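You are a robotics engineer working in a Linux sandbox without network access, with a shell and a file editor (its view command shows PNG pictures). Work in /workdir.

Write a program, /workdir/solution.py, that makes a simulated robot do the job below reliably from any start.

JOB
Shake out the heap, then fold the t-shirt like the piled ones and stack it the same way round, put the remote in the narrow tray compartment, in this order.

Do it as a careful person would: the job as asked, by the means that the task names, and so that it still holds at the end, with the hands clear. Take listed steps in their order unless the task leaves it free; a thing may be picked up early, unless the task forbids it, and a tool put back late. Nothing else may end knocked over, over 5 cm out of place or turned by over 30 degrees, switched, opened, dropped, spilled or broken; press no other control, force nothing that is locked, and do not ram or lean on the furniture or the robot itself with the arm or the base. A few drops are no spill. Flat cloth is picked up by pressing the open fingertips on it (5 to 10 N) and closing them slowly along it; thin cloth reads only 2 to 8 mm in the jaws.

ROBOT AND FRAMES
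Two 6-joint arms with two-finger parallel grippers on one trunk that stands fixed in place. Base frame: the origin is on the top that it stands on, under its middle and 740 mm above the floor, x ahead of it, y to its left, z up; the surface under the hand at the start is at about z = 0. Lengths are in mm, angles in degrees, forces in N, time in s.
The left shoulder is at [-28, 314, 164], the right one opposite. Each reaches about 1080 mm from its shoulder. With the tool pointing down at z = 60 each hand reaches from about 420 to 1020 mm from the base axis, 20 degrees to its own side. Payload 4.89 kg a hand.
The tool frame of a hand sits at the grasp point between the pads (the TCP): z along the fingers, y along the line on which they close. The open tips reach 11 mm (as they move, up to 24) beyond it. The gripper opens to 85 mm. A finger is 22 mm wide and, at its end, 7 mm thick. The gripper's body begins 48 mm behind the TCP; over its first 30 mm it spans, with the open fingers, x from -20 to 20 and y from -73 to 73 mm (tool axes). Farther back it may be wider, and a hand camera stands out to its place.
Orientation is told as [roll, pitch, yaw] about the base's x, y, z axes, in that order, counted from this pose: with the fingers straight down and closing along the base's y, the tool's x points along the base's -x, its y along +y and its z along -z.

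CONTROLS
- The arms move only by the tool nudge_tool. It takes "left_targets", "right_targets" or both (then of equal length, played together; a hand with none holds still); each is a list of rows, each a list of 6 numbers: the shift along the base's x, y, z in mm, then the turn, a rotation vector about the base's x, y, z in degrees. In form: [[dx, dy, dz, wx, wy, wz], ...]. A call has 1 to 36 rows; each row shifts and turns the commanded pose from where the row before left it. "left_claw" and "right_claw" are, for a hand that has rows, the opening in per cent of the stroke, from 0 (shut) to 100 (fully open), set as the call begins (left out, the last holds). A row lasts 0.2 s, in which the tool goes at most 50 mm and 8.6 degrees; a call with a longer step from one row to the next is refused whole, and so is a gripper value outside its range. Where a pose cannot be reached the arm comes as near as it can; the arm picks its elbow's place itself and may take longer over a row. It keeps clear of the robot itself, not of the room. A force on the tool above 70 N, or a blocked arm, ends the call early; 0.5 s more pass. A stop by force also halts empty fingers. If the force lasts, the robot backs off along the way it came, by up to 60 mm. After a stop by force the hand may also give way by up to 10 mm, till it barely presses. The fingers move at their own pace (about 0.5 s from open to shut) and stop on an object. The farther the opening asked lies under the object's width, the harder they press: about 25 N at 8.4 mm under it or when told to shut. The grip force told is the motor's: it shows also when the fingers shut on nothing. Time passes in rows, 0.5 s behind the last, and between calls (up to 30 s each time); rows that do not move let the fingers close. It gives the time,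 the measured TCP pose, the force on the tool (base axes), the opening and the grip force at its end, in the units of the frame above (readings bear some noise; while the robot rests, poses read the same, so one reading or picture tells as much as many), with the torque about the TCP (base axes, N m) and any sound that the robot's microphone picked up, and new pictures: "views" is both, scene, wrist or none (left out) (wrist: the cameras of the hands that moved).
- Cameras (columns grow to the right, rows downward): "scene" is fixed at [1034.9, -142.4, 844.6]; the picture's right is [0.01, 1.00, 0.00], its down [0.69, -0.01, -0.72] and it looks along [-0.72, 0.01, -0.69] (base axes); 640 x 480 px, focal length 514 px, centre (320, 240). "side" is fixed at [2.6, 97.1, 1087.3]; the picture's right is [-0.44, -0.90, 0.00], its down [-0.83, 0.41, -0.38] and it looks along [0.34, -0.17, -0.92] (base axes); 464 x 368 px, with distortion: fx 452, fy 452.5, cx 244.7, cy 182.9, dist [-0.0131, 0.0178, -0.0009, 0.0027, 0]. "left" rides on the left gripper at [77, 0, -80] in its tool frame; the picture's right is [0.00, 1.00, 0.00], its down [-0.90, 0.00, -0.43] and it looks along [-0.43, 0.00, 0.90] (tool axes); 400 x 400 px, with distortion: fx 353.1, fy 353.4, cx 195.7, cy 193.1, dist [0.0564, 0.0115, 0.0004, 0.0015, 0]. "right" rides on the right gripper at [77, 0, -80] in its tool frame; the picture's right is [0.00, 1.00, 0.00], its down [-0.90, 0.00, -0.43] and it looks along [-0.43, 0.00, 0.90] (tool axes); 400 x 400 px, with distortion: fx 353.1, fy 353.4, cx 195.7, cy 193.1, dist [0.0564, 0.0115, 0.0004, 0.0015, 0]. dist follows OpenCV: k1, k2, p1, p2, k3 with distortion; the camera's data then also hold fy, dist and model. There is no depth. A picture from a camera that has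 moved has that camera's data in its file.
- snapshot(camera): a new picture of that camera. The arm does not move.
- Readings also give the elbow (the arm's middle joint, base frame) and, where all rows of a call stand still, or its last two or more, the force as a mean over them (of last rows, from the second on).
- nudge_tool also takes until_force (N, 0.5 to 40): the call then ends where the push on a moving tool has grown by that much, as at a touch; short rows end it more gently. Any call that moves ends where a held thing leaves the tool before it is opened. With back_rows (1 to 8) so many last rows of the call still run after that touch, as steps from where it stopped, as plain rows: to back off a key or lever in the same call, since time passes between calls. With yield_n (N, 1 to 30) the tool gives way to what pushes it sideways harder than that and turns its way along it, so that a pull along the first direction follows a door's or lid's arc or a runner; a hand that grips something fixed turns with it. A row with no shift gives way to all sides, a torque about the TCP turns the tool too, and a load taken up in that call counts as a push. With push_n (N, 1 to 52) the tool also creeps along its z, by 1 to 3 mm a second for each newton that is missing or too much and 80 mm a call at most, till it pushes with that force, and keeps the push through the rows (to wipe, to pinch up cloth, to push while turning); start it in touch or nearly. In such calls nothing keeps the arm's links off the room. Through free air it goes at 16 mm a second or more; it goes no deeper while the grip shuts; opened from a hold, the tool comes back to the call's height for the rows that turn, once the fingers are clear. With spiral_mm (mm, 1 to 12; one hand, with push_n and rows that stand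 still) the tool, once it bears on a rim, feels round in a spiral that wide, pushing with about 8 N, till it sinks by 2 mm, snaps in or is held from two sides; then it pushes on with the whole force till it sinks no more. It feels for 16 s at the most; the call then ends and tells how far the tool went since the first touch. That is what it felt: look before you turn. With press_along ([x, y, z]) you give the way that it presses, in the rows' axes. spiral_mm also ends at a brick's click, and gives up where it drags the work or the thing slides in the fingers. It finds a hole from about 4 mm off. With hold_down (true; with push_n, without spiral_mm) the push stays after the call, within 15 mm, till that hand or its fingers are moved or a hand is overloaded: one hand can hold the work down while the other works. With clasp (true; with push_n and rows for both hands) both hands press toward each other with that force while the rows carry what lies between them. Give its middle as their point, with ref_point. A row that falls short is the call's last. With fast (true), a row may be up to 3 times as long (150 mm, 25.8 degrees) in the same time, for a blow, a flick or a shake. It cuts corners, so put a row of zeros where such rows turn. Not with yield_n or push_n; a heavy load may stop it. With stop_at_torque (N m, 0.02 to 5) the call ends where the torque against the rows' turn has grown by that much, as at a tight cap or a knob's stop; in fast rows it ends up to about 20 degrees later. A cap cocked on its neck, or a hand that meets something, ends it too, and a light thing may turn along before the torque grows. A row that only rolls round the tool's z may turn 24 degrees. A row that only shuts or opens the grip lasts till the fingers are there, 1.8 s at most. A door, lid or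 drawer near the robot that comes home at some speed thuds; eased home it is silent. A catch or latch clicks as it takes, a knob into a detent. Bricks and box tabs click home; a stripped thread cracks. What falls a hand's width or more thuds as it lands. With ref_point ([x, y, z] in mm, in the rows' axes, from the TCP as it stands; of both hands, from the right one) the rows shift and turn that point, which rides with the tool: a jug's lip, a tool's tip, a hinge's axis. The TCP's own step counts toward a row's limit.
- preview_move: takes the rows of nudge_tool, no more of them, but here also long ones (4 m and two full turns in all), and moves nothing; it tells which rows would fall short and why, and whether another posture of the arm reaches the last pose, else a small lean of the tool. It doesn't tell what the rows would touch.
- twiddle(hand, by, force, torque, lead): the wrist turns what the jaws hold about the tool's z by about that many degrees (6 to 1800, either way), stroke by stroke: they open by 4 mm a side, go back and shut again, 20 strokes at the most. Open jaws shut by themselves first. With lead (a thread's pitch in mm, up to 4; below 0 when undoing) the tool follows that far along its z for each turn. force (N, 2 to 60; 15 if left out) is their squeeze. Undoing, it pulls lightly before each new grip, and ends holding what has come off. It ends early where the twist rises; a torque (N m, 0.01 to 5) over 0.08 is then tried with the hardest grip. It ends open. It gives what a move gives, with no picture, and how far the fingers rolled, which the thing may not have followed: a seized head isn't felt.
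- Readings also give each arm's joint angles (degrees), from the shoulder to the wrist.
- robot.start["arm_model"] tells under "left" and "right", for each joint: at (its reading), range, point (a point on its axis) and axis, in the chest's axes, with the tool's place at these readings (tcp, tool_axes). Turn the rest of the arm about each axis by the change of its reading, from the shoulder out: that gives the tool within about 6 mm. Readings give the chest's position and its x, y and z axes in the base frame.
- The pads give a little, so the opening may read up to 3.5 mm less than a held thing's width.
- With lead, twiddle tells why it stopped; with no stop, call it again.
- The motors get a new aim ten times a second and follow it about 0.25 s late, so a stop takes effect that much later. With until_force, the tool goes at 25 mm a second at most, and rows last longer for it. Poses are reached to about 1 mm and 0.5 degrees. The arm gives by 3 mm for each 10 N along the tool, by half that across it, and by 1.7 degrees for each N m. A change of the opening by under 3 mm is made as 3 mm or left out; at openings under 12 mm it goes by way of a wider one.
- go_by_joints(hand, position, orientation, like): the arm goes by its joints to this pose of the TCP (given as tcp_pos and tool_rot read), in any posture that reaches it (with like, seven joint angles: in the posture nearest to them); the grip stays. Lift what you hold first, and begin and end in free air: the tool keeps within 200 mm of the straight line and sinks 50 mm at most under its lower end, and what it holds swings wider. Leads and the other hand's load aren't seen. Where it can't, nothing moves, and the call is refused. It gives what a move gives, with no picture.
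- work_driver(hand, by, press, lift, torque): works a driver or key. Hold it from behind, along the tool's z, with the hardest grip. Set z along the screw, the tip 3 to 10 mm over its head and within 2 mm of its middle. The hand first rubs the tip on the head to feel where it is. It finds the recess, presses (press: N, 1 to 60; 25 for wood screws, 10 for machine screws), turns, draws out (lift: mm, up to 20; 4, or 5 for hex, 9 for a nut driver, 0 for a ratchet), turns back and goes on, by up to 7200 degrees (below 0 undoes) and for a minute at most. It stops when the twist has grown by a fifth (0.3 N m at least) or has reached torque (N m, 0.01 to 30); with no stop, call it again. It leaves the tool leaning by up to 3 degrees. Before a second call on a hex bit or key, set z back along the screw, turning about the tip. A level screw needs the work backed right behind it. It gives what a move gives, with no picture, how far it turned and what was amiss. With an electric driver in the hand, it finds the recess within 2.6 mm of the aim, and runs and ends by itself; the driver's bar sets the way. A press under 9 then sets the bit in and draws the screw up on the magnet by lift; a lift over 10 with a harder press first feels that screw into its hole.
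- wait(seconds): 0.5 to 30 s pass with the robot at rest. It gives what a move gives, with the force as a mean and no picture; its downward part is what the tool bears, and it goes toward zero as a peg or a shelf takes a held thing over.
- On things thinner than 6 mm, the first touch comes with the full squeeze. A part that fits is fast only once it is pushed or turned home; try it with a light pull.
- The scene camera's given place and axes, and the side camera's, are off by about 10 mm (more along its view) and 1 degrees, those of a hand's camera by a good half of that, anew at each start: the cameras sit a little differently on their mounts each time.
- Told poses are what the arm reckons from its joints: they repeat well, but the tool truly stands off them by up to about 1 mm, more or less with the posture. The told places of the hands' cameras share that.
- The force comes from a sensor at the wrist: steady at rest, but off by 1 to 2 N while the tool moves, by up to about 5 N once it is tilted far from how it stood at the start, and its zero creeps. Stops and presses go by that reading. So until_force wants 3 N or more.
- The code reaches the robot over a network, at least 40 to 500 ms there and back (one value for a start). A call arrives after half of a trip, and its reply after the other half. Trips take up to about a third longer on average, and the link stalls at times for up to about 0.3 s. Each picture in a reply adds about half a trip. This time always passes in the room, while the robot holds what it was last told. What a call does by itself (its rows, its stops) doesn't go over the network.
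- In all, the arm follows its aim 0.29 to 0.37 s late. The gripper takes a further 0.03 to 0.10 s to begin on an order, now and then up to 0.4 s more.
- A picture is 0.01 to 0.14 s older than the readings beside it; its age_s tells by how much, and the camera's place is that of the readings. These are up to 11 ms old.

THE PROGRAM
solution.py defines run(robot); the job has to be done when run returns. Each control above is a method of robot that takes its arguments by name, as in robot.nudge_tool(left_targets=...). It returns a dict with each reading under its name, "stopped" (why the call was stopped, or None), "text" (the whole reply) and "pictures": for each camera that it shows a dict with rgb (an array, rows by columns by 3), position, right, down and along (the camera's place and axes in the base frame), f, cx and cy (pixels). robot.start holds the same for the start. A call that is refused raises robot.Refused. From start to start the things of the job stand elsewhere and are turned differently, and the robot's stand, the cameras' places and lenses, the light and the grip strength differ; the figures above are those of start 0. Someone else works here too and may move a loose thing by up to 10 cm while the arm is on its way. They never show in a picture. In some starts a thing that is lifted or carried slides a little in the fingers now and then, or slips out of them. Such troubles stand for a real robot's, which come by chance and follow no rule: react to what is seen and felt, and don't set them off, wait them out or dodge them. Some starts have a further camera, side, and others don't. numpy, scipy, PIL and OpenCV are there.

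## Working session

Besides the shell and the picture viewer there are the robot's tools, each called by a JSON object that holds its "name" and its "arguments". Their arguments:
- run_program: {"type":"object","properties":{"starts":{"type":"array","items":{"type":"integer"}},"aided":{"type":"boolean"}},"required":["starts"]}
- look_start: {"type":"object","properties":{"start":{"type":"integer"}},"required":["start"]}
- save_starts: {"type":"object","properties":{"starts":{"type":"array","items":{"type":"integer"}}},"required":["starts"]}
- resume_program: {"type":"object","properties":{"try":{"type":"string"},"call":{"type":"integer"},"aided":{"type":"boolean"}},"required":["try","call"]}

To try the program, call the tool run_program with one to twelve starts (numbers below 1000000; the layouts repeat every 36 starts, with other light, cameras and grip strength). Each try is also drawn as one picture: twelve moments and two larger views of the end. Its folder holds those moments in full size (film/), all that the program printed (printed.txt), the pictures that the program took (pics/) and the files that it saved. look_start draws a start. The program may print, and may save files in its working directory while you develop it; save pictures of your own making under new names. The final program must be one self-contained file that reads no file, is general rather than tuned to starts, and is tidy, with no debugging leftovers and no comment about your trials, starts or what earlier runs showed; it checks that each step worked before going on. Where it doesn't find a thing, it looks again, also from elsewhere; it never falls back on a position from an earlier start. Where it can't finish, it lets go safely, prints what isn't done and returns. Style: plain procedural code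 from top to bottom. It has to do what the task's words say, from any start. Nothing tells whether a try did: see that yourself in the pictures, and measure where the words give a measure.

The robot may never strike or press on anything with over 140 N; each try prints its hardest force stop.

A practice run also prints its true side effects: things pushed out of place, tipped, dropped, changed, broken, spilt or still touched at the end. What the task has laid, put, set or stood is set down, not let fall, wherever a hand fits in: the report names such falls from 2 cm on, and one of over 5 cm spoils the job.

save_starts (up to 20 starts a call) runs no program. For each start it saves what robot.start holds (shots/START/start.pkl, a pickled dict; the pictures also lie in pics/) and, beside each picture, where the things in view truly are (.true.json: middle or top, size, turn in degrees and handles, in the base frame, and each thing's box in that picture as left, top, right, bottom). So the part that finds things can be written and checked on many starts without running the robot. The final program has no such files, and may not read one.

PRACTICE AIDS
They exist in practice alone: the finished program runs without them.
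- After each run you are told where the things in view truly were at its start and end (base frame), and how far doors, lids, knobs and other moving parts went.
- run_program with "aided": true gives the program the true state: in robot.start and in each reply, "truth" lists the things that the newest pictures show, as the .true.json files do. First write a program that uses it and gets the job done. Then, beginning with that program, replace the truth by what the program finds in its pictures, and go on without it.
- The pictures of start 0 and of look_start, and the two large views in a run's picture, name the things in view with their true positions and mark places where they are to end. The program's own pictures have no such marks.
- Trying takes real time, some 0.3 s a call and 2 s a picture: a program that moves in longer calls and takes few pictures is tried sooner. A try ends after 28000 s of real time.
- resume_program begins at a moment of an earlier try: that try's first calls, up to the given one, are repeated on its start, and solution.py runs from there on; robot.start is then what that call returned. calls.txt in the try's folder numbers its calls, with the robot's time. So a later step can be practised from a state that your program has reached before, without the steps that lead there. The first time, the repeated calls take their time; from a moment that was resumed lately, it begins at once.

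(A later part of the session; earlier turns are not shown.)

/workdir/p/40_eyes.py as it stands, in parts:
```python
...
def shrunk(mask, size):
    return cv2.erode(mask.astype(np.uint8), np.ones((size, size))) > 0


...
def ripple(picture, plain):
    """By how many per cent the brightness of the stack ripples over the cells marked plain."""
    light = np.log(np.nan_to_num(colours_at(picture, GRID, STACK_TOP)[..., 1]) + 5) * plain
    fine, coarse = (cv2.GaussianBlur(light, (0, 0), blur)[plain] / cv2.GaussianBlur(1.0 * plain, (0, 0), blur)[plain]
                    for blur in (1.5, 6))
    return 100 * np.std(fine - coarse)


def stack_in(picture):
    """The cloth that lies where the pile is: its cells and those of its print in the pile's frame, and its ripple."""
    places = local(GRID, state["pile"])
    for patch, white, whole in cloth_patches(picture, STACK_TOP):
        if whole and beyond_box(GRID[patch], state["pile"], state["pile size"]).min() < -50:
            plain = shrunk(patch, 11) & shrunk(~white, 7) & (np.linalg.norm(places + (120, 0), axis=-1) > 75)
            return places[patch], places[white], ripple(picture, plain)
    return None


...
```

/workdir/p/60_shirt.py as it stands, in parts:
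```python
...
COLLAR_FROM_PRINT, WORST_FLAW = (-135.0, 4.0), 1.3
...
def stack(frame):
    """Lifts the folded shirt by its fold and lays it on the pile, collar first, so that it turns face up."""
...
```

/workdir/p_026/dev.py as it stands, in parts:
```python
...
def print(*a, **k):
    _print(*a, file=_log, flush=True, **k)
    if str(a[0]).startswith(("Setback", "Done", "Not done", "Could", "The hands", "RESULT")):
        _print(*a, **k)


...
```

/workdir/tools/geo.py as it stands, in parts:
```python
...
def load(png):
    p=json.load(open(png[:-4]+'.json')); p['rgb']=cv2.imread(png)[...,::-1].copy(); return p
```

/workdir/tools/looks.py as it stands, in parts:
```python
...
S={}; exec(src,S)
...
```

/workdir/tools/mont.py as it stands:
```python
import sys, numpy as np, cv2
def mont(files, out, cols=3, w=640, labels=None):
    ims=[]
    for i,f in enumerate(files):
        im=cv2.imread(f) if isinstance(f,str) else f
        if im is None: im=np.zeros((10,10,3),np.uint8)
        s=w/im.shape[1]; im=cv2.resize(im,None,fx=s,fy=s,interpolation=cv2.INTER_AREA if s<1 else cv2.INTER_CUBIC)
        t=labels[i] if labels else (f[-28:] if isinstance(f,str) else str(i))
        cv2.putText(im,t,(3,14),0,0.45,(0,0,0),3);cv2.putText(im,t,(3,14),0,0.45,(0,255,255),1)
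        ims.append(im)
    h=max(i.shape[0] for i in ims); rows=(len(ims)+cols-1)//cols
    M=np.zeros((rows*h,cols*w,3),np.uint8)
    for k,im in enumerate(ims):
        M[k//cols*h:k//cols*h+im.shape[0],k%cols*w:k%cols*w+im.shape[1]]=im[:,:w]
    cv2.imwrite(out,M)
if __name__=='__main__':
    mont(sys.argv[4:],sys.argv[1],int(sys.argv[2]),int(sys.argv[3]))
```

```bash
cd /workdir && cat tools/stacks.py; cat tools/mock2.py | head -80; grep -h RESULT runs/02[356]_*/printed.txt | cut -c1-150
```

```text
import sys, pickle, glob, numpy as np, cv2
sys.path.insert(0,'/workdir/tools')
from looks import *
ims=[];lab=[]
for f in sys.argv[4:]:
    d=pickle.load(open(f,'rb')); d['truth']=[]
    c=d['state']['pile']; x0,y0,s=c[0]-160,c[1]-150,0.6
    im=rect(d,58,x0,c[0]+180,y0,c[1]+150,s)
    b=S['box_corners'](c,np.array([229.,189]))
    cv2.polylines(im,[np.int32(np.c_[(b[:,1]-y0)/s,(b[:,0]-x0)/s])],True,(0,0,255),1)
    ims.append(im); lab.append(f.split('runs/')[-1].replace('_start','s').replace('.pkl',''))
mont(ims,sys.argv[1],int(sys.argv[3]),int(sys.argv[2]),lab)
"""Mock run: kinematic robot + pictures composed from saved views."""
import sys,os,time; sys.path.insert(0,'/workdir/tools')
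import dry, geo, numpy as np, cv2
from scipy.spatial.transform import Rotation
G=dry.G
def sample(p,P):
    uv=np.nan_to_num(geo.project(p,P),nan=-9).astype(np.float32)
    return cv2.remap(p['rgb'],uv[...,0],uv[...,1],cv2.INTER_LINEAR)
R='/workdir/runs/'
TR=geo.load(R+'003_start0/pics/001_left.png'); RE=geo.load(R+'012_start0/pics/103_right.png')
class Mock(dry.Robot):
    def __init__(s,start,states):
        s.states=[__import__('pickle').load(open(R+f,'rb'))['picture'] for f in states]; s.k=0; s.rem=np.array([0.,0,0]); s.mount={'left':np.array([3,-4,2,.4,-.3,.5]),'right':np.array([-4,3,-3,-.5,.4,.3])}; s.grip=None
        super().__init__(start,lim=20)
    def render(s,h):
        _,_,p,Rt=G['arm_chain'](h,s.q[h])
        ax=Rt@np.array([[0,1,0],[-0.9026,0,-0.4305],[-0.4305,0,0.9026]]).T; pos=p+Rt@[77,0,-80]
        pic=dict(position=pos,right=ax[:,0],down=ax[:,1],along=ax[:,2],f=353.,fy=353.,cx=200.,cy=200.,dist=np.zeros(5))
        m=s.mount[h]; pos=pos+ax@m[:3]; ax=ax@Rotation.from_rotvec(m[3:],degrees=True).as_matrix()
        c,r=np.meshgrid(np.arange(400),np.arange(400)); d=np.dstack([(c-200)/353,(r-200)/353,np.ones((400,400))])@ax.T
        at=lambda z: pos+d*((z-pos[2])/d[...,2:])
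        im=np.zeros((400,400,3),np.uint8)+np.uint8([175,148,118]); im[at(0)[...,0]>550]=60
        P=at(24); t=sample(TR,P); k=(abs(P[...,0]-339)<190)&(abs(P[...,1]-265)<135); im[k]=t[k]
        teal=lambda t:(t[...,1].astype(float)-t[...,0])/(t[...,1].astype(float)+t[...,0]+20)>.1
        def fill(k):
            cs=cv2.findContours(k.astype(np.uint8),0,1)[0]
            return cv2.drawContours(np.zeros((400,400),np.uint8),[max(cs,key=cv2.contourArea)],-1,1,-1)>0 if cs else k
        t=sample(TR,at(46)); k=fill(teal(t)); im[k]=t[k]
        P=at(12.5); P0=P.copy(); a=np.radians(-s.rem[2]); c0=np.array([447,-530.])
        P0[...,:2]=(P[...,:2]-c0-s.rem[:2])@np.array([[np.cos(a),np.sin(a)],[-np.sin(a),np.cos(a)]])+c0
        t=sample(RE,P0); k=fill(t[...,2]<.45*t[...,0]); im[k]=t[k]
        if s.k<len(s.states):
            P=at(4); t=sample(s.states[s.k],P); k=fill(teal(t)&(P[...,1]<120)&(t[...,2]<1.3*t[...,1])); im[k]=t[k]
        pic['rgb']=im; return pic
    def nudge_tool(s,**a):
        r=super().nudge_tool(**a); p=np.array(r['right_tcp_pos'])
        if a.get('right_claw')==0 and np.linalg.norm(p[:2]-[447,-530]-s.rem[:2])<15 and p[2]<45: s.grip=(p,r['right_tool_rot'][2],s.rem.copy())
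        elif a.get('right_claw'): s.grip=None
        if s.grip: r['right_opening']=39.; s.rem=s.grip[2]+np.r_[(p-s.grip[0])[:2],r['right_tool_rot'][2]-s.grip[1]]
        r['pictures']={h:s.render(h) for h in('left','right') if a.get('views') and a.get(h+'_targets')}
        return r
if __name__=='__main__':
    os.makedirs('/tmp/mock',exist_ok=True); os.chdir('/tmp/mock')
    M={}; exec(compile(open('/workdir/solution.py').read(),'solution','exec'),M)
    r=Mock(int(sys.argv[1]),['013_start%s.pkl'%f for f in sys.argv[2:] or ['0/look01','0/look03','0/look05','2/look06','2/look06','2/look07','2/look08','2/look09']])
    inner=M['release']
    def rel(*a,**k): inner(*a,**k); r.k+=1
    M['release']=rel
    f=M['stack_flaw']; M['stack_flaw']=lambda: (print('flaw',f()),0.5)[1]
    M['run'](r)
RESULT flaw 1.33 c=141 over [10, 25, -1, 18] print 1381 of 1211 at [25, -6] []
RESULT flaw 0.84 c=259 over [6, -1, 8, 17] print 1343 of 1217 at [15, 3] []
RESULT flaw 0.73 c=160 over [-4, 1, 13, 3] print 1426 of 1486 at [28, -9] []
RESULT flaw 1.44 c=144 over [9, 0, 6, 29] print 1503 of 1441 at [22, 0] []
RESULT flaw 0.58 c=341 over [1, 6, 12, 9] print 1472 of 1439 at [14, -2] []
RESULT flaw 1.20 c=160 over [8, 17, 11, 14] print 1543 of 1529 at [13, -3] []
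RESULT flaw 1.19 c=284 over [7, 19, 11, 24] print 1409 of 1534 at [27, -6] []
RESULT flaw 0.83 c=275 over [-7, 4, 7, 14] print 1404 of 1401 at [21, -7] []
RESULT flaw 0.82 c=134 over [-3, -1, 16, 11] print 1438 of 1481 at [26, -5] []
RESULT flaw 0.98 c=150 over [7, 18, 10, 16] print 1440 of 1438 at [26, -7] []
RESULT flaw 1.72 c=135 over [-9, 15, 21, 15] print 1437 of 1436 at [51, 0] []
RESULT flaw 0.77 c=257 over [11, 12, 15, 12] print 1451 of 1436 at [11, -2] []
RESULT flaw 1.47 c=188 over [-6, 17, 17, 0] print 1471 of 1371 at [35, -7] []
RESULT flaw 1.15 c=141 over [1, 0, 10, 18] print 1470 of 1495 at [31, -3] []
RESULT flaw 0.69 c=380 over [-4, -5, 9, 9] print 1407 of 1507 at [22, 4] []
RESULT flaw 1.13 c=147 over [-2, 16, 12, 3] print 1462 of 1518 at [37, -4] []
RESULT flaw 0.70 c=158 over [2, -2, 14, 2] print 1440 of 1371 at [11, -12] []
RESULT flaw 0.74 c=204 over [10, 3, 15, 4] print 1436 of 1461 at [5, 2] []
RESULT flaw 0.67 c=178 over [8, 2, 8, 9] print 1423 of 1447 at [15, -7] []
RESULT flaw 0.71 c=187 over [14, 4, 4, 10] print 1462 of 1468 at [12, 1] []
RESULT flaw 0.80 c=132 over [-2, -2, 11, 16] print 1442 of 1410 at [19, 0] []
RESULT flaw 0.99 c=181 over [6, 1, 20, 16] print 1312 of 1236 at [25, -5] []
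RESULT flaw 0.99 c=130 over [7, 7, 10, 15] print 1466 of 1491 at [22, -7] []
RESULT flaw 0.82 c=292 over [6, 11, 10, 16] print 1514 of 1443 at [13, -1] []
RESULT flaw 0.76 c=149 over [8, 11, 13, 15] print 1420 of 1359 at [18, -5] []
RESULT flaw 1.21 c=373 over [12, -2, 12, 19] print 1469 of 1381 at [11, 0] []
RESULT flaw 1.02 c=143 over [0, -4, 20, 3] print 1441 of 1545 at [28, 8] []
RESULT flaw 0.95 c=206 over [3, -2, 17, 18] print 1473 of 1456 at [15, 5] []
RESULT flaw 1.27 c=146 over [11, 2, 3, 13] print 1463 of 1446 at [14, -6] []
RESULT flaw 0.41 c=304 over [6, 7, 8, 1] print 1441 of 1449 at [15, -12] []
RESULT flaw 0.65 c=134 over [12, 13, 11, 12] print 1429 of 1312 at [17, -3] ripple 1.92 turn 4.0 holds 4 []
RESULT flaw 0.90 c=134 over [18, -4, 6, 12] print 1538 of 1510 at [12, -4] ripple 1.72 turn -5.0 holds 4 []
RESULT flaw 0.61 c=328 over [8, 2, 4, -2] print 1415 of 1344 at [8, -13] ripple 1.62 turn 2.0 holds 17 []
RESULT flaw 0.91 c=177 over [13, 5, 4, 13] print 1431 of 1348 at [0, 1] ripple 1.20 turn 3.0 holds 7 []
RESULT flaw 0.85 c=213 over [-8, -1, 7, 3] print 1489 of 1420 at [25, -4] ripple 2.59 turn -3.0 holds 8 []
RESULT flaw 1.27 c=138 over [-1, 8, 17, 3] print 1351 of 1336 at [33, -1] ripple 2.33 turn 2.0 holds 4 []
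RESULT flaw 0.88 c=270 over [6, 5, 18, 12] print 1402 of 1334 at [23, -1] ripple 2.29 turn 2.0 holds 9 []
RESULT flaw 0.94 c=275 over [6, 12, 1, 13] print 1493 of 1328 at [10, -8] ripple 1.82 turn -2.0 holds 12 []
RESULT flaw 0.69 c=152 over [9, 3, 14, 10] print 1442 of 1549 at [4, -6] ripple 1.84 turn -2.0 holds 5 []
RESULT flaw 0.70 c=222 over [13, 14, 7, 3] print 1474 of 1476 at [2, -7] ripple 1.46 turn -2.0 holds 8 []
RESULT flaw 0.75 c=194 over [5, 1, 9, 15] print 1437 of 1477 at [22, -11] ripple 1.96 turn 2.0 holds 8 []
RESULT flaw 0.76 c=138 over [9, 7, 0, 15] print 1423 of 1334 at [16, 1] ripple 1.60 turn 2.0 holds 4 []
RESULT flaw 0.98 c=152 over [12, 8, 8, -2] print 1314 of 1263 at [18, -16] ripple 1.62 turn 4.0 holds 4 []
RESULT flaw 1.00 c=284 over [12, 4, 12, 14] print 1382 of 1266 at [10, -4] ripple 1.67 turn -2.0 holds 9 []
RESULT flaw 0.60 c=396 over [-2, 4, 12, 6] print 1383 of 1265 at [20, -1] ripple 1.85 turn -4.0 holds 13 []
```

```bash
cd /workdir && mkdir -p /tmp/ds && cat > tools/mkds.py <<'EOF'
# builds stack pickles for runs of the final program (no logs) from their pictures
import sys,glob,pickle,os,numpy as np; sys.path.insert(0,'/workdir/tools')
from looks import S
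import geo
for r in sys.argv[1:]:
    fs=sorted(glob.glob(r+'/pics/*_left.png')+glob.glob(r+'/pics/*_right.png'),key=lambda f:int(os.path.basename(f).split('_')[0]))[2:]
    hs=''.join('L' if 'left' in f else 'r' for f in fs); k=0
    for i in range(16,len(fs)):
        if hs[i-3:i+1]=='LLrL':
            st=S['state']; st.clear(); st['mount']={'left':np.zeros(6)}
            q=[dict(geo.load(fs[j]),hand='left') for j in (i-3,i-2,i)]
            it=iter(q); S['take_picture']=lambda *a:next(it)
            try: S['find_pile']()
            except Exception as e: print(r,i,repr(e)); continue
            k+=1; pickle.dump({'picture':q[2],'state':dict(st)},open('/tmp/ds/%s_%d.pkl'%(r[5:].replace('_start','s'),k),'wb'))
    print(r,k,hs)
EOF
python tools/mkds.py runs/027_*; for f in runs/02[356]_*/stack*.pkl; do n=$(echo $f | sed 's#runs/##;s#_start#s#;s#/stack0#_#'); cp $f /tmp/ds/$n; done; ls /tmp/ds | wc -l
```

```text
runs/027_start100 2 LLLLLLLrrrrrrrrrLLrrrrrrrrrrrrrLLrLLrrrrrrrrrrrrLLrLLrrLLL
runs/027_start101 1 LLLLLLLrrrrrrrrrLLrrrrrrrrrrrrLLrLLrrLLL
runs/027_start102 1 LLLLLLLrrrrrrrrrLLrrrrrrrrLLrLLrrLLL
runs/027_start106 1 LLLLLLLrrrrrrrrrLLrrrrrrrLLrLLrrLrrLrrLLL
runs/027_start107 2 LLLLLLLrrrrrrrrrLLrrrrrrrrrrrrrrrrrrrrrLLrLLrrrrrrrrrrrrrrrrrLLrLLrrLrrrLLL
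runs/027_start76 1 LLLLLLLrrrrrrrrrLLrrrrrrrrrrrLLrLLrrLLL
runs/027_start85 1 LLLLLLLrrrrrrrrrLLrrrrrrrrLLrLLrrLLL
runs/027_start88 3 LLLLLLLrrrrrrrrrLLrrrrrrrLLrLLrrrrrrrrrrrrrLLrLLrrrrrrrrrrrrrrrLLrLLrrLLL
runs/027_start94 1 LLLLLLLrrrrrrrrrLLrrrrrrrrrrrrrrrrrrrrrrrrrrrrLLrLLrrLLL
runs/027_start95 1 LLLLLLLrrrrrrrrrLLrrrrrrrrrrrrrLLrLLrrLLL
runs/027_start97 1 LLLLLLLrrrrrrrrrLLrrrrrrrrrrLLrLLrrLLL
runs/027_start98 1 LLLLLLLrrrrrrrrrLLrrrrrrrLLrLLrrLLL
61
```

```bash
cd /workdir && cat > tools/newflaw.py <<'EOF'
import sys,glob,pickle,numpy as np,cv2; sys.path.insert(0,'/workdir/tools')
from looks import S
from mont import mont
st=S['state']; G=S['GRID']; rows=[]
for f in sorted(glob.glob('/tmp/ds/*.pkl')):
    d=pickle.load(open(f,'rb')); st.clear(); st.update(d['state']); p=d['picture']; S['take_picture']=lambda *a:p
    if 'print' not in st: continue
    cells,pr,wr=S['stack_in'](p); fr=S['print_frame'](pr); flaw=S['stack_flaw']()
    uv=S['local'](pr,fr); ref=st['print']-st['print'].mean(0)
    ratio=uv.std(0)/ref.std(0)
    places=S['local'](G,st['pile'])
    patch,white=[(a,b) for a,b,w in S['cloth_patches'](p,58.) if w and S['beyond_box'](G[a],st['pile'],st['pile size']).min()<-50][0]
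    collar=S['placed']((-135,4),fr)
    light=np.log(np.nan_to_num(S['colours_at'](p,G,58.)[...,1])+5)
    out=[]
    for r,e in ((68,7),(68,11)):
        plain=S['shrunk'](patch,e)&S['shrunk'](~white,7)&(np.linalg.norm(places-collar,axis=-1)>r)
        fine,coarse=(cv2.GaussianBlur(light*plain,(0,0),b)[plain]/cv2.GaussianBlur(1.0*plain,(0,0),b)[plain] for b in (1.5,6))
        out+=[100*np.std(fine-coarse),100*np.percentile(np.abs(fine-coarse),99)]
    name=f[8:-4]
    g=np.stack(np.meshgrid(np.arange(-140,140,1.),np.arange(-125,125,1.),indexing='ij'),-1)
    col=np.nan_to_num(S['colours_at'](p,S['placed'](g,st['pile']),58)); im=np.clip(col*150/np.median(col[70:230,70:210,1]),0,255).astype(np.uint8)[...,::-1].copy()
    rows.append((flaw,name,im))
    print(name.ljust(11),'flaw %.2f'%flaw,'print',np.round(fr),'collar',np.round(collar),'ratio',np.round(ratio,3),'ripple %.2f'%wr,np.round(out,1))
rows.sort(key=lambda r:r[0])
mont([r[2] for r in rows[:32]],'/tmp/a.png',8,250,['%s %.2f'%(r[1],r[0]) for r in rows[:32]])
mont([r[2] for r in rows[32:]],'/tmp/b.png',8,250,['%s %.2f'%(r[1],r[0]) for r in rows[32:]])
EOF
python tools/newflaw.py | sort -k3,3
```

```text
025s99_2    flaw 0.54 print [ 15. -12.  -1.] collar [-120.   -5.] ratio [1.028 1.069] ripple 1.59 [1.7 4.3 1.6 4.2]
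026s93_3    flaw 0.60 print [20. -1. -4.] collar [-114.   12.] ratio [1.066 1.101] ripple 1.85 [1.9 5.5 1.9 5.4]
026s81_1    flaw 0.61 print [  8. -13.   2.] collar [-127.  -13.] ratio [1.018 1.099] ripple 1.62 [1.7 4.9 1.5 4.2]
027s97_1    flaw 0.61 print [15. -9. -2.] collar [-120.   -1.] ratio [1.033 1.06 ] ripple 1.56 [1.7 5.  1.8 5.2]
023s43_2    flaw 0.63 print [14. -2.  0.] collar [-121.    2.] ratio [1.04  1.053] ripple 2.01 [2.3 6.6 2.  5.2]
027s94_1    flaw 0.64 print [13. -4. -2.] collar [-122.    4.] ratio [1.053 1.081] ripple 1.24 [1.3 3.1 1.2 3. ]
026s78_1    flaw 0.65 print [17. -3.  4.] collar [-118.   -8.] ratio [1.068 1.083] ripple 1.92 [1.9 4.7 1.9 4.6]
025s104_1   flaw 0.67 print [15. -7. -1.] collar [-120.   -0.] ratio [1.042 1.052] ripple 1.73 [1.8 4.8 1.8 4.7]
026s89_1    flaw 0.69 print [ 4. -6. -2.] collar [-131.    2.] ratio [1.025 1.043] ripple 1.84 [1.8 4.9 1.8 4.9]
026s90_1    flaw 0.70 print [ 2. -7. -2.] collar [-133.    2.] ratio [1.032 1.089] ripple 1.46 [1.6 4.3 1.5 3.9]
025s105_1   flaw 0.71 print [12.  1.  2.] collar [-123.    1.] ratio [1.058 1.063] ripple 2.07 [2.3 9.2 2.  6.5]
027s101_1   flaw 0.72 print [16. -5. -2.] collar [-119.    3.] ratio [1.098 1.078] ripple 2.31 [2.4 6.6 2.3 6.4]
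025s103_1   flaw 0.74 print [5. 2. 0.] collar [-130.    6.] ratio [1.041 1.063] ripple 1.57 [1.6 4.3 1.6 4.2]
027s102_1   flaw 0.74 print [7. 2. 0.] collar [-128.    6.] ratio [1.038 1.044] ripple 1.34 [1.4 3.4 1.4 3.2]
026s91_1    flaw 0.75 print [ 22. -11.   2.] collar [-113.  -12.] ratio [1.029 1.059] ripple 1.96 [2.5 9.8 1.9 6.2]
026s92_1    flaw 0.76 print [16.  1.  2.] collar [-119.   -0.] ratio [1.042 1.088] ripple 1.60 [1.6 4.3 1.6 4.2]
023s61_2    flaw 0.77 print [11. -2.  0.] collar [-124.    2.] ratio [1.03  1.075] ripple 2.07 [2.3 6.8 2.1 6.1]
025s72_1    flaw 0.80 print [19. -0. -4.] collar [-115.   13.] ratio [1.046 1.071] ripple 2.30 [2.1 7.7 2.1 7.4]
027s88_3    flaw 0.81 print [16. -4. -6.] collar [-118.   14.] ratio [1.051 1.047] ripple 1.92 [1.9 5.6 1.9 5.2]
025s75_1    flaw 0.82 print [13. -1.  0.] collar [-122.    3.] ratio [1.077 1.068] ripple 2.09 [2.2 5.4 2.2 5.1]
023s49_1    flaw 0.83 print [21. -7.  0.] collar [-114.   -3.] ratio [1.007 1.086] ripple 1.89 [2.  5.7 1.9 5.6]
027s106_1   flaw 0.83 print [ 25. -13.   3.] collar [-110.  -17.] ratio [1.047 1.053] ripple 2.30 [2.4 9.3 2.  7.7]
023s37_2    flaw 0.84 print [15.  3. -4.] collar [-120.   16.] ratio [1.066 1.078] ripple 1.95 [2.  5.7 1.8 5.3]
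026s84_1    flaw 0.85 print [25. -4. -3.] collar [-109.    7.] ratio [1.029 1.069] ripple 2.59 [2.7 8.5 2.6 7.9]
027s95_1    flaw 0.86 print [ 14. -13.  -2.] collar [-121.   -5.] ratio [1.082 1.075] ripple 2.75 [3.  9.2 2.9 8.9]
027s98_1    flaw 0.86 print [ 20. -13.   0.] collar [-115.   -9.] ratio [1.013 1.054] ripple 1.90 [ 2.5 11.6  1.9  5. ]
026s86_2    flaw 0.88 print [23. -1.  2.] collar [-113.   -2.] ratio [1.071 1.055] ripple 2.29 [2.7 9.1 2.3 6.3]
027s85_1    flaw 0.88 print [16.  1.  0.] collar [-119.    5.] ratio [1.062 1.071] ripple 1.98 [2.2 6.  2.  5.6]
023s67_2    flaw 0.89 print [22.  4. -5.] collar [-113.   19.] ratio [1.022 1.059] ripple 2.23 [2.3 6.9 2.  6.1]
027s100_2   flaw 0.89 print [  5. -10.   0.] collar [-130.   -6.] ratio [1.067 1.062] ripple 2.85 [ 3.1 10.1  3.  10.7]
027s107_1   flaw 0.89 print [21. -6.  0.] collar [-114.   -2.] ratio [1.026 1.056] ripple 1.99 [2.  5.3 2.  5.3]
026s80_1    flaw 0.90 print [12. -4. -5.] collar [-122.   12.] ratio [1.062 1.077] ripple 1.72 [1.9 5.7 1.7 4.9]
023s52_1    flaw 0.91 print [26. -5.  0.] collar [-109.   -1.] ratio [1.027 1.07 ] ripple 2.54 [2.6 9.4 2.6 8.9]
026s83_1    flaw 0.91 print [-0.  1.  3.] collar [-135.   -2.] ratio [1.047 1.101] ripple 1.20 [1.3 3.6 1.2 3.1]
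027s107_2   flaw 0.91 print [15. -4. -4.] collar [-119.    9.] ratio [1.033 1.072] ripple 2.01 [2.  6.2 2.  6.3]
027s76_1    flaw 0.91 print [16. -6. -3.] collar [-119.    5.] ratio [1.071 1.085] ripple 1.54 [1.6 3.8 1.5 3.8]
023s69_1    flaw 0.92 print [ 11. -12.  -4.] collar [-123.    1.] ratio [1.055 1.086] ripple 2.95 [ 3.1  9.7  2.9 10.2]
025s77_1    flaw 0.93 print [18. -5.  0.] collar [-117.   -1.] ratio [1.062 1.079] ripple 2.98 [3.2 8.9 3.  8. ]
026s87_1    flaw 0.94 print [10. -8. -2.] collar [-125.    1.] ratio [1.092 1.091] ripple 1.82 [2.1 5.7 1.8 5. ]
023s40_1    flaw 0.98 print [28. -9.  0.] collar [-107.   -5.] ratio [1.    1.074] ripple 1.94 [1.9 5.  1.9 4.9]
023s60_1    flaw 0.98 print [26. -7.  3.] collar [-110.  -10.] ratio [1.038 1.076] ripple 2.15 [2.1 6.7 1.9 6.1]
026s93_1    flaw 0.98 print [ 18. -16.   4.] collar [-117.  -21.] ratio [1.041 1.067] ripple 1.62 [ 2.5 11.3  1.6  4.4]
025s73_1    flaw 0.99 print [25. -5.  2.] collar [-110.   -6.] ratio [1.076 1.052] ripple 3.18 [3.2 9.3 3.1 9.4]
025s74_1    flaw 0.99 print [22. -7.  2.] collar [-113.   -7.] ratio [1.044 1.076] ripple 2.26 [2.3 7.9 2.3 7.8]
026s93_2    flaw 1.00 print [10. -4. -2.] collar [-124.    4.] ratio [1.051 1.082] ripple 1.67 [1.8 4.7 1.7 4.5]
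025s82_1    flaw 1.02 print [28.  8. -1.] collar [-107.   14.] ratio [1.035 1.066] ripple 2.41 [2.6 8.3 2.4 7.7]
025s96_1    flaw 1.06 print [15.  5. -6.] collar [-119.   23.] ratio [1.049 1.083] ripple 3.31 [3.5 9.7 3.2 9.1]
027s100_1   flaw 1.07 print [ 20. -20.  -4.] collar [-114.   -7.] ratio [1.055 1.057] ripple 3.35 [ 3.5 10.   3.4  9.9]
027s88_1    flaw 1.12 print [28. -4. -4.] collar [-106.    9.] ratio [1.059 1.058] ripple 2.21 [1.9 5.4 1.9 5.3]
023s67_1    flaw 1.15 print [31. -3. -7.] collar [-103.   17.] ratio [0.98  1.063] ripple 2.74 [2.2 6.9 2.  5.7]
023s46_2    flaw 1.19 print [27. -6.  5.] collar [-108.  -14.] ratio [0.974 1.087] ripple 2.22 [2.1 6.5 2.  5.8]
023s46_1    flaw 1.20 print [13. -3.  0.] collar [-122.    1.] ratio [1.048 1.07 ] ripple 1.66 [2.  6.  1.6 5.3]
025s79_1    flaw 1.21 print [11.  0. -3.] collar [-124.   11.] ratio [1.09  1.049] ripple 2.23 [2.3 5.9 2.2 5.8]
027s88_2    flaw 1.22 print [ 3. -4. -6.] collar [-131.   14.] ratio [1.02  1.062] ripple 1.82 [1.8 5.1 1.8 5. ]
026s86_1    flaw 1.27 print [33. -1.  2.] collar [-102.   -2.] ratio [1.057 1.053] ripple 2.33 [2.4 7.  2.2 6.5]
025s99_1    flaw 1.32 print [14. -6. -6.] collar [-120.   12.] ratio [1.042 1.064] ripple 4.23 [ 4.1 12.7  4.1 12.6]
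023s37_1    flaw 1.33 print [25. -6.  1.] collar [-110.   -4.] ratio [1.074 1.095] ripple 1.72 [1.9 5.  1.7 4.6]
023s43_1    flaw 1.44 print [22.  0. -3.] collar [-113.   11.] ratio [1.048 1.082] ripple 1.29 [1.6 4.1 1.3 3.4]
023s63_1    flaw 1.47 print [35. -7.  5.] collar [-100.  -14.] ratio [1.064 1.083] ripple 3.70 [ 3.5 12.5  3.4 12. ]
023s68_1    flaw 1.51 print [37. -4. -2.] collar [-98.   5.] ratio [1.017 1.078] ripple 2.31 [1.6 4.4 1.6 4.3]
023s61_1    flaw 2.30 print [51.  0.  4.] collar [-84.  -5.] ratio [1.022 1.088] ripple 3.44 [ 3.3 10.4  2.7  9.5]
```

View /tmp/a.png

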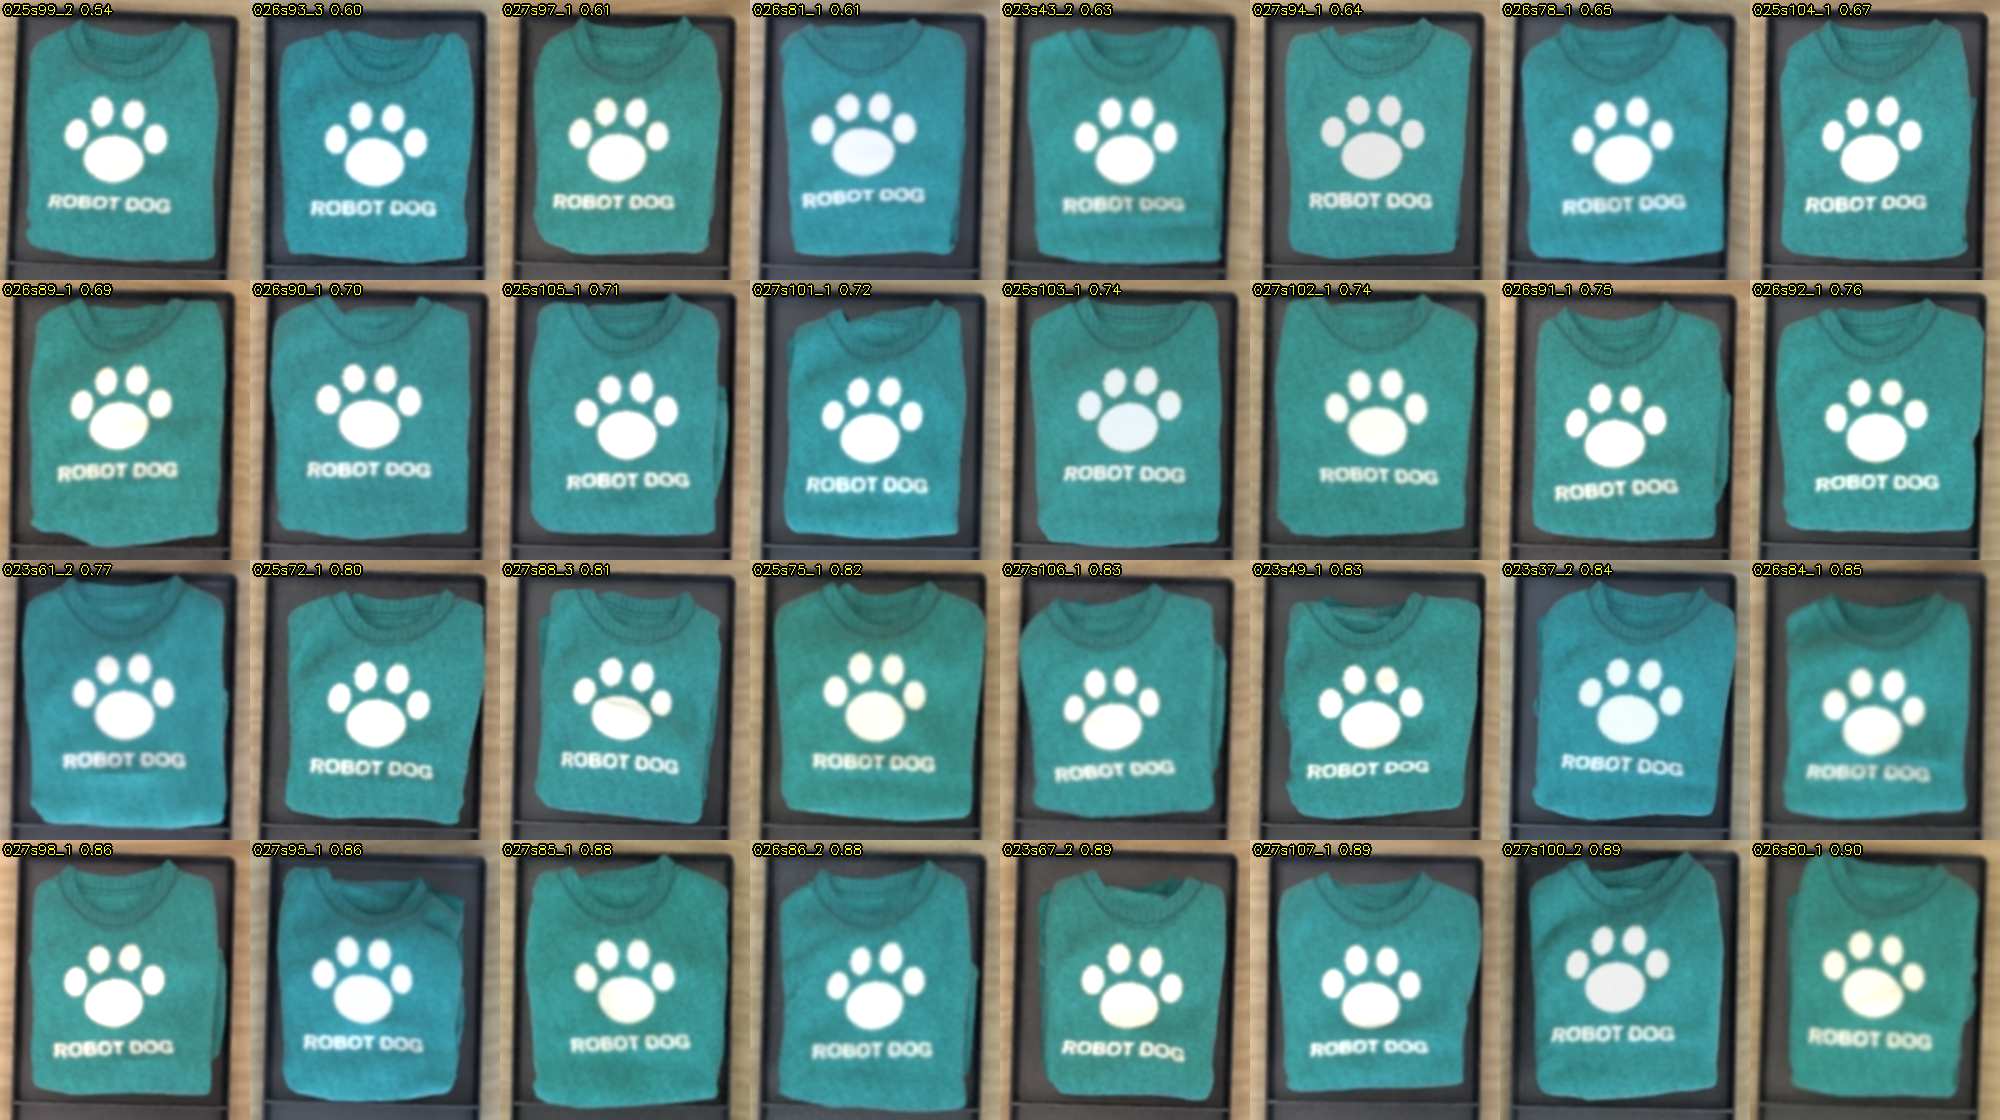

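View /tmp/b.png

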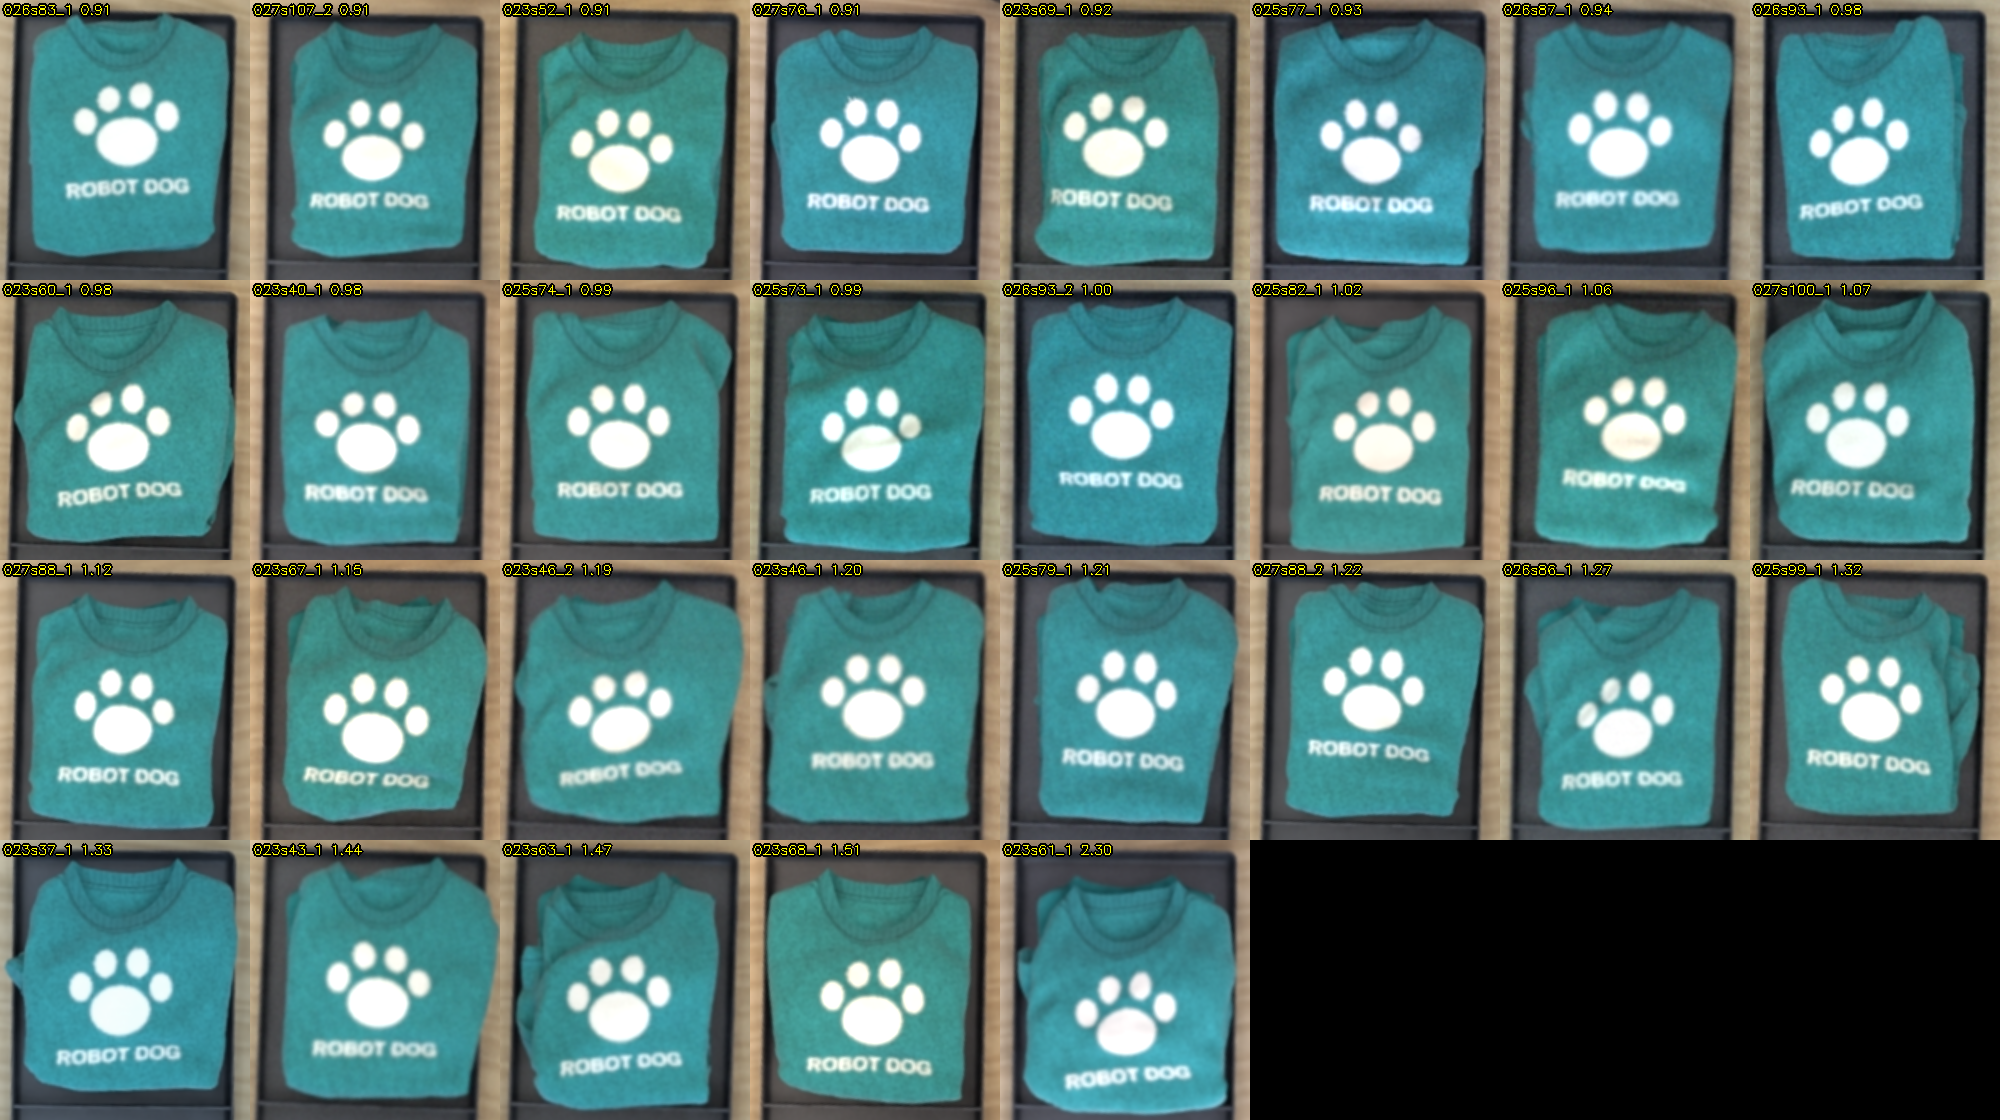

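```bash
cd /workdir && cp -r p p_027 && python - <<'EOF'
import re
def sub(f,a,b):
    s=open(f).read(); assert s.count(a)==1,(f,a); open(f,'w').write(s.replace(a,b))
sub('p/40_eyes.py','''    """By how many per cent the brightness of the stack ripples over the cells marked plain."""
''','''    """By how many per cent the brightness of the stack ripples where the cells marked plain are roughest."""
    if not plain.any():
        return 0.0
''')
sub('p/40_eyes.py','return 100 * np.std(fine - coarse)','return 100 * np.percentile(np.abs(fine - coarse), 99)')
sub('p/40_eyes.py','''            plain = shrunk(patch, 11) & shrunk(~white, 7) & (np.linalg.norm(places + (120, 0), axis=-1) > 75)
            return places[patch], places[white], ripple(picture, plain)
''','''            collar = COLLAR_FROM_PRINT + (places[white].mean(0) if white.any() else np.zeros(2))
            plain = shrunk(patch, 11) & shrunk(~white, 7) & (np.linalg.norm(places - collar, axis=-1) > 72)
            return places[patch], places[white], max(ripple(picture, plain), 1.5 * ripple(picture, shrunk(white, 7)))
''')
EOF
cat > /tmp/t.py <<'EOF'
import sys,glob,pickle,numpy as np,cv2; sys.path.insert(0,'/workdir/tools')
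from looks import S
st=S['state']; inner=S['ripple']; log=[]
S['ripple']=lambda *a:(log.append(inner(*a)),log[-1])[1]
for f in sorted(glob.glob('/tmp/ds/*.pkl')):
    d=pickle.load(open(f,'rb')); st.clear(); st.update(d['state']); p=d['picture']; log.clear()
    S['stack_in'](p); print(f[8:-4].ljust(11),'%.1f %.1f'%tuple(log))
EOF
python /tmp/t.py > /tmp/r.txt; sort -k3,3n /tmp/r.txt | column -c 160; echo; sort -k2,2n /tmp/r.txt | column -c 160
```

```text
bash: column: command not found
bash: column: command not found
```

```bash
sort -k3,3n /tmp/r.txt | paste - - - - -; echo; sort -k2,2n /tmp/r.txt | paste - - - - -
```

```text
023s37_1    4.6 0.1	023s37_2    5.8 0.1	027s95_1    8.8 0.1	023s67_2    6.0 0.2	025s103_1   4.2 0.2
027s100_2   10.4 0.2	027s94_1    3.0 0.2	027s97_1    4.8 0.3	025s79_1    5.9 0.7	026s83_1    3.0 0.7
023s67_1    7.4 0.8	025s104_1   4.9 0.8	026s93_2    4.6 0.8	025s74_1    7.8 0.9	026s81_1    4.2 0.9
027s102_1   3.1 0.9	027s98_1    5.0 0.9	023s61_2    5.8 1.0	027s100_1   10.0 1.0	027s76_1    4.0 1.0
026s91_1    6.4 1.1	027s101_1   6.4 1.1	023s43_2    5.2 1.2	026s87_1    5.1 1.2	025s75_1    5.1 1.3
023s46_1    5.3 1.4	025s105_1   6.6 1.4	026s93_1    4.4 1.4	025s99_1    12.7 1.5	026s78_1    4.7 1.5
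026s93_3    5.5 1.5	023s60_1    6.6 1.6	023s69_1    10.2 1.6	027s88_1    5.5 1.6	023s63_1    12.1 1.7
023s68_1    4.4 1.7	026s90_1    3.9 1.7	025s72_1    7.9 1.8	025s82_1    7.8 1.8	026s86_2    6.3 1.8
023s43_1    3.3 1.9	023s46_2    6.0 1.9	025s99_2    4.1 2.0	027s107_1   5.4 2.0	023s52_1    8.9 2.1
026s92_1    4.3 2.2	027s85_1    5.5 2.3	027s88_2    5.0 2.5	023s40_1    4.9 2.6	026s84_1    8.0 2.7
023s49_1    5.6 2.9	026s89_1    4.9 2.9	025s77_1    8.1 3.1	023s61_1    9.9 3.2	026s80_1    5.1 3.4
027s106_1   7.8 3.5	026s86_1    6.5 3.8	027s107_2   6.3 4.0	027s88_3    6.2 5.8	025s96_1    9.4 5.9
025s73_1    9.5 7.1				

026s83_1    3.0 0.7	027s94_1    3.0 0.2	027s102_1   3.1 0.9	023s43_1    3.3 1.9	026s90_1    3.9 1.7
027s76_1    4.0 1.0	025s99_2    4.1 2.0	025s103_1   4.2 0.2	026s81_1    4.2 0.9	026s92_1    4.3 2.2
023s68_1    4.4 1.7	026s93_1    4.4 1.4	023s37_1    4.6 0.1	026s93_2    4.6 0.8	026s78_1    4.7 1.5
027s97_1    4.8 0.3	023s40_1    4.9 2.6	025s104_1   4.9 0.8	026s89_1    4.9 2.9	027s88_2    5.0 2.5
027s98_1    5.0 0.9	025s75_1    5.1 1.3	026s80_1    5.1 3.4	026s87_1    5.1 1.2	023s43_2    5.2 1.2
023s46_1    5.3 1.4	027s107_1   5.4 2.0	026s93_3    5.5 1.5	027s85_1    5.5 2.3	027s88_1    5.5 1.6
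023s49_1    5.6 2.9	023s37_2    5.8 0.1	023s61_2    5.8 1.0	025s79_1    5.9 0.7	023s46_2    6.0 1.9
023s67_2    6.0 0.2	027s88_3    6.2 5.8	026s86_2    6.3 1.8	027s107_2   6.3 4.0	026s91_1    6.4 1.1
027s101_1   6.4 1.1	026s86_1    6.5 3.8	023s60_1    6.6 1.6	025s105_1   6.6 1.4	023s67_1    7.4 0.8
025s74_1    7.8 0.9	025s82_1    7.8 1.8	027s106_1   7.8 3.5	025s72_1    7.9 1.8	026s84_1    8.0 2.7
025s77_1    8.1 3.1	027s95_1    8.8 0.1	023s52_1    8.9 2.1	025s96_1    9.4 5.9	025s73_1    9.5 7.1
023s61_1    9.9 3.2	027s100_1   10.0 1.0	023s69_1    10.2 1.6	027s100_2   10.4 0.2	023s63_1    12.1 1.7
025s99_1    12.7 1.5				
```

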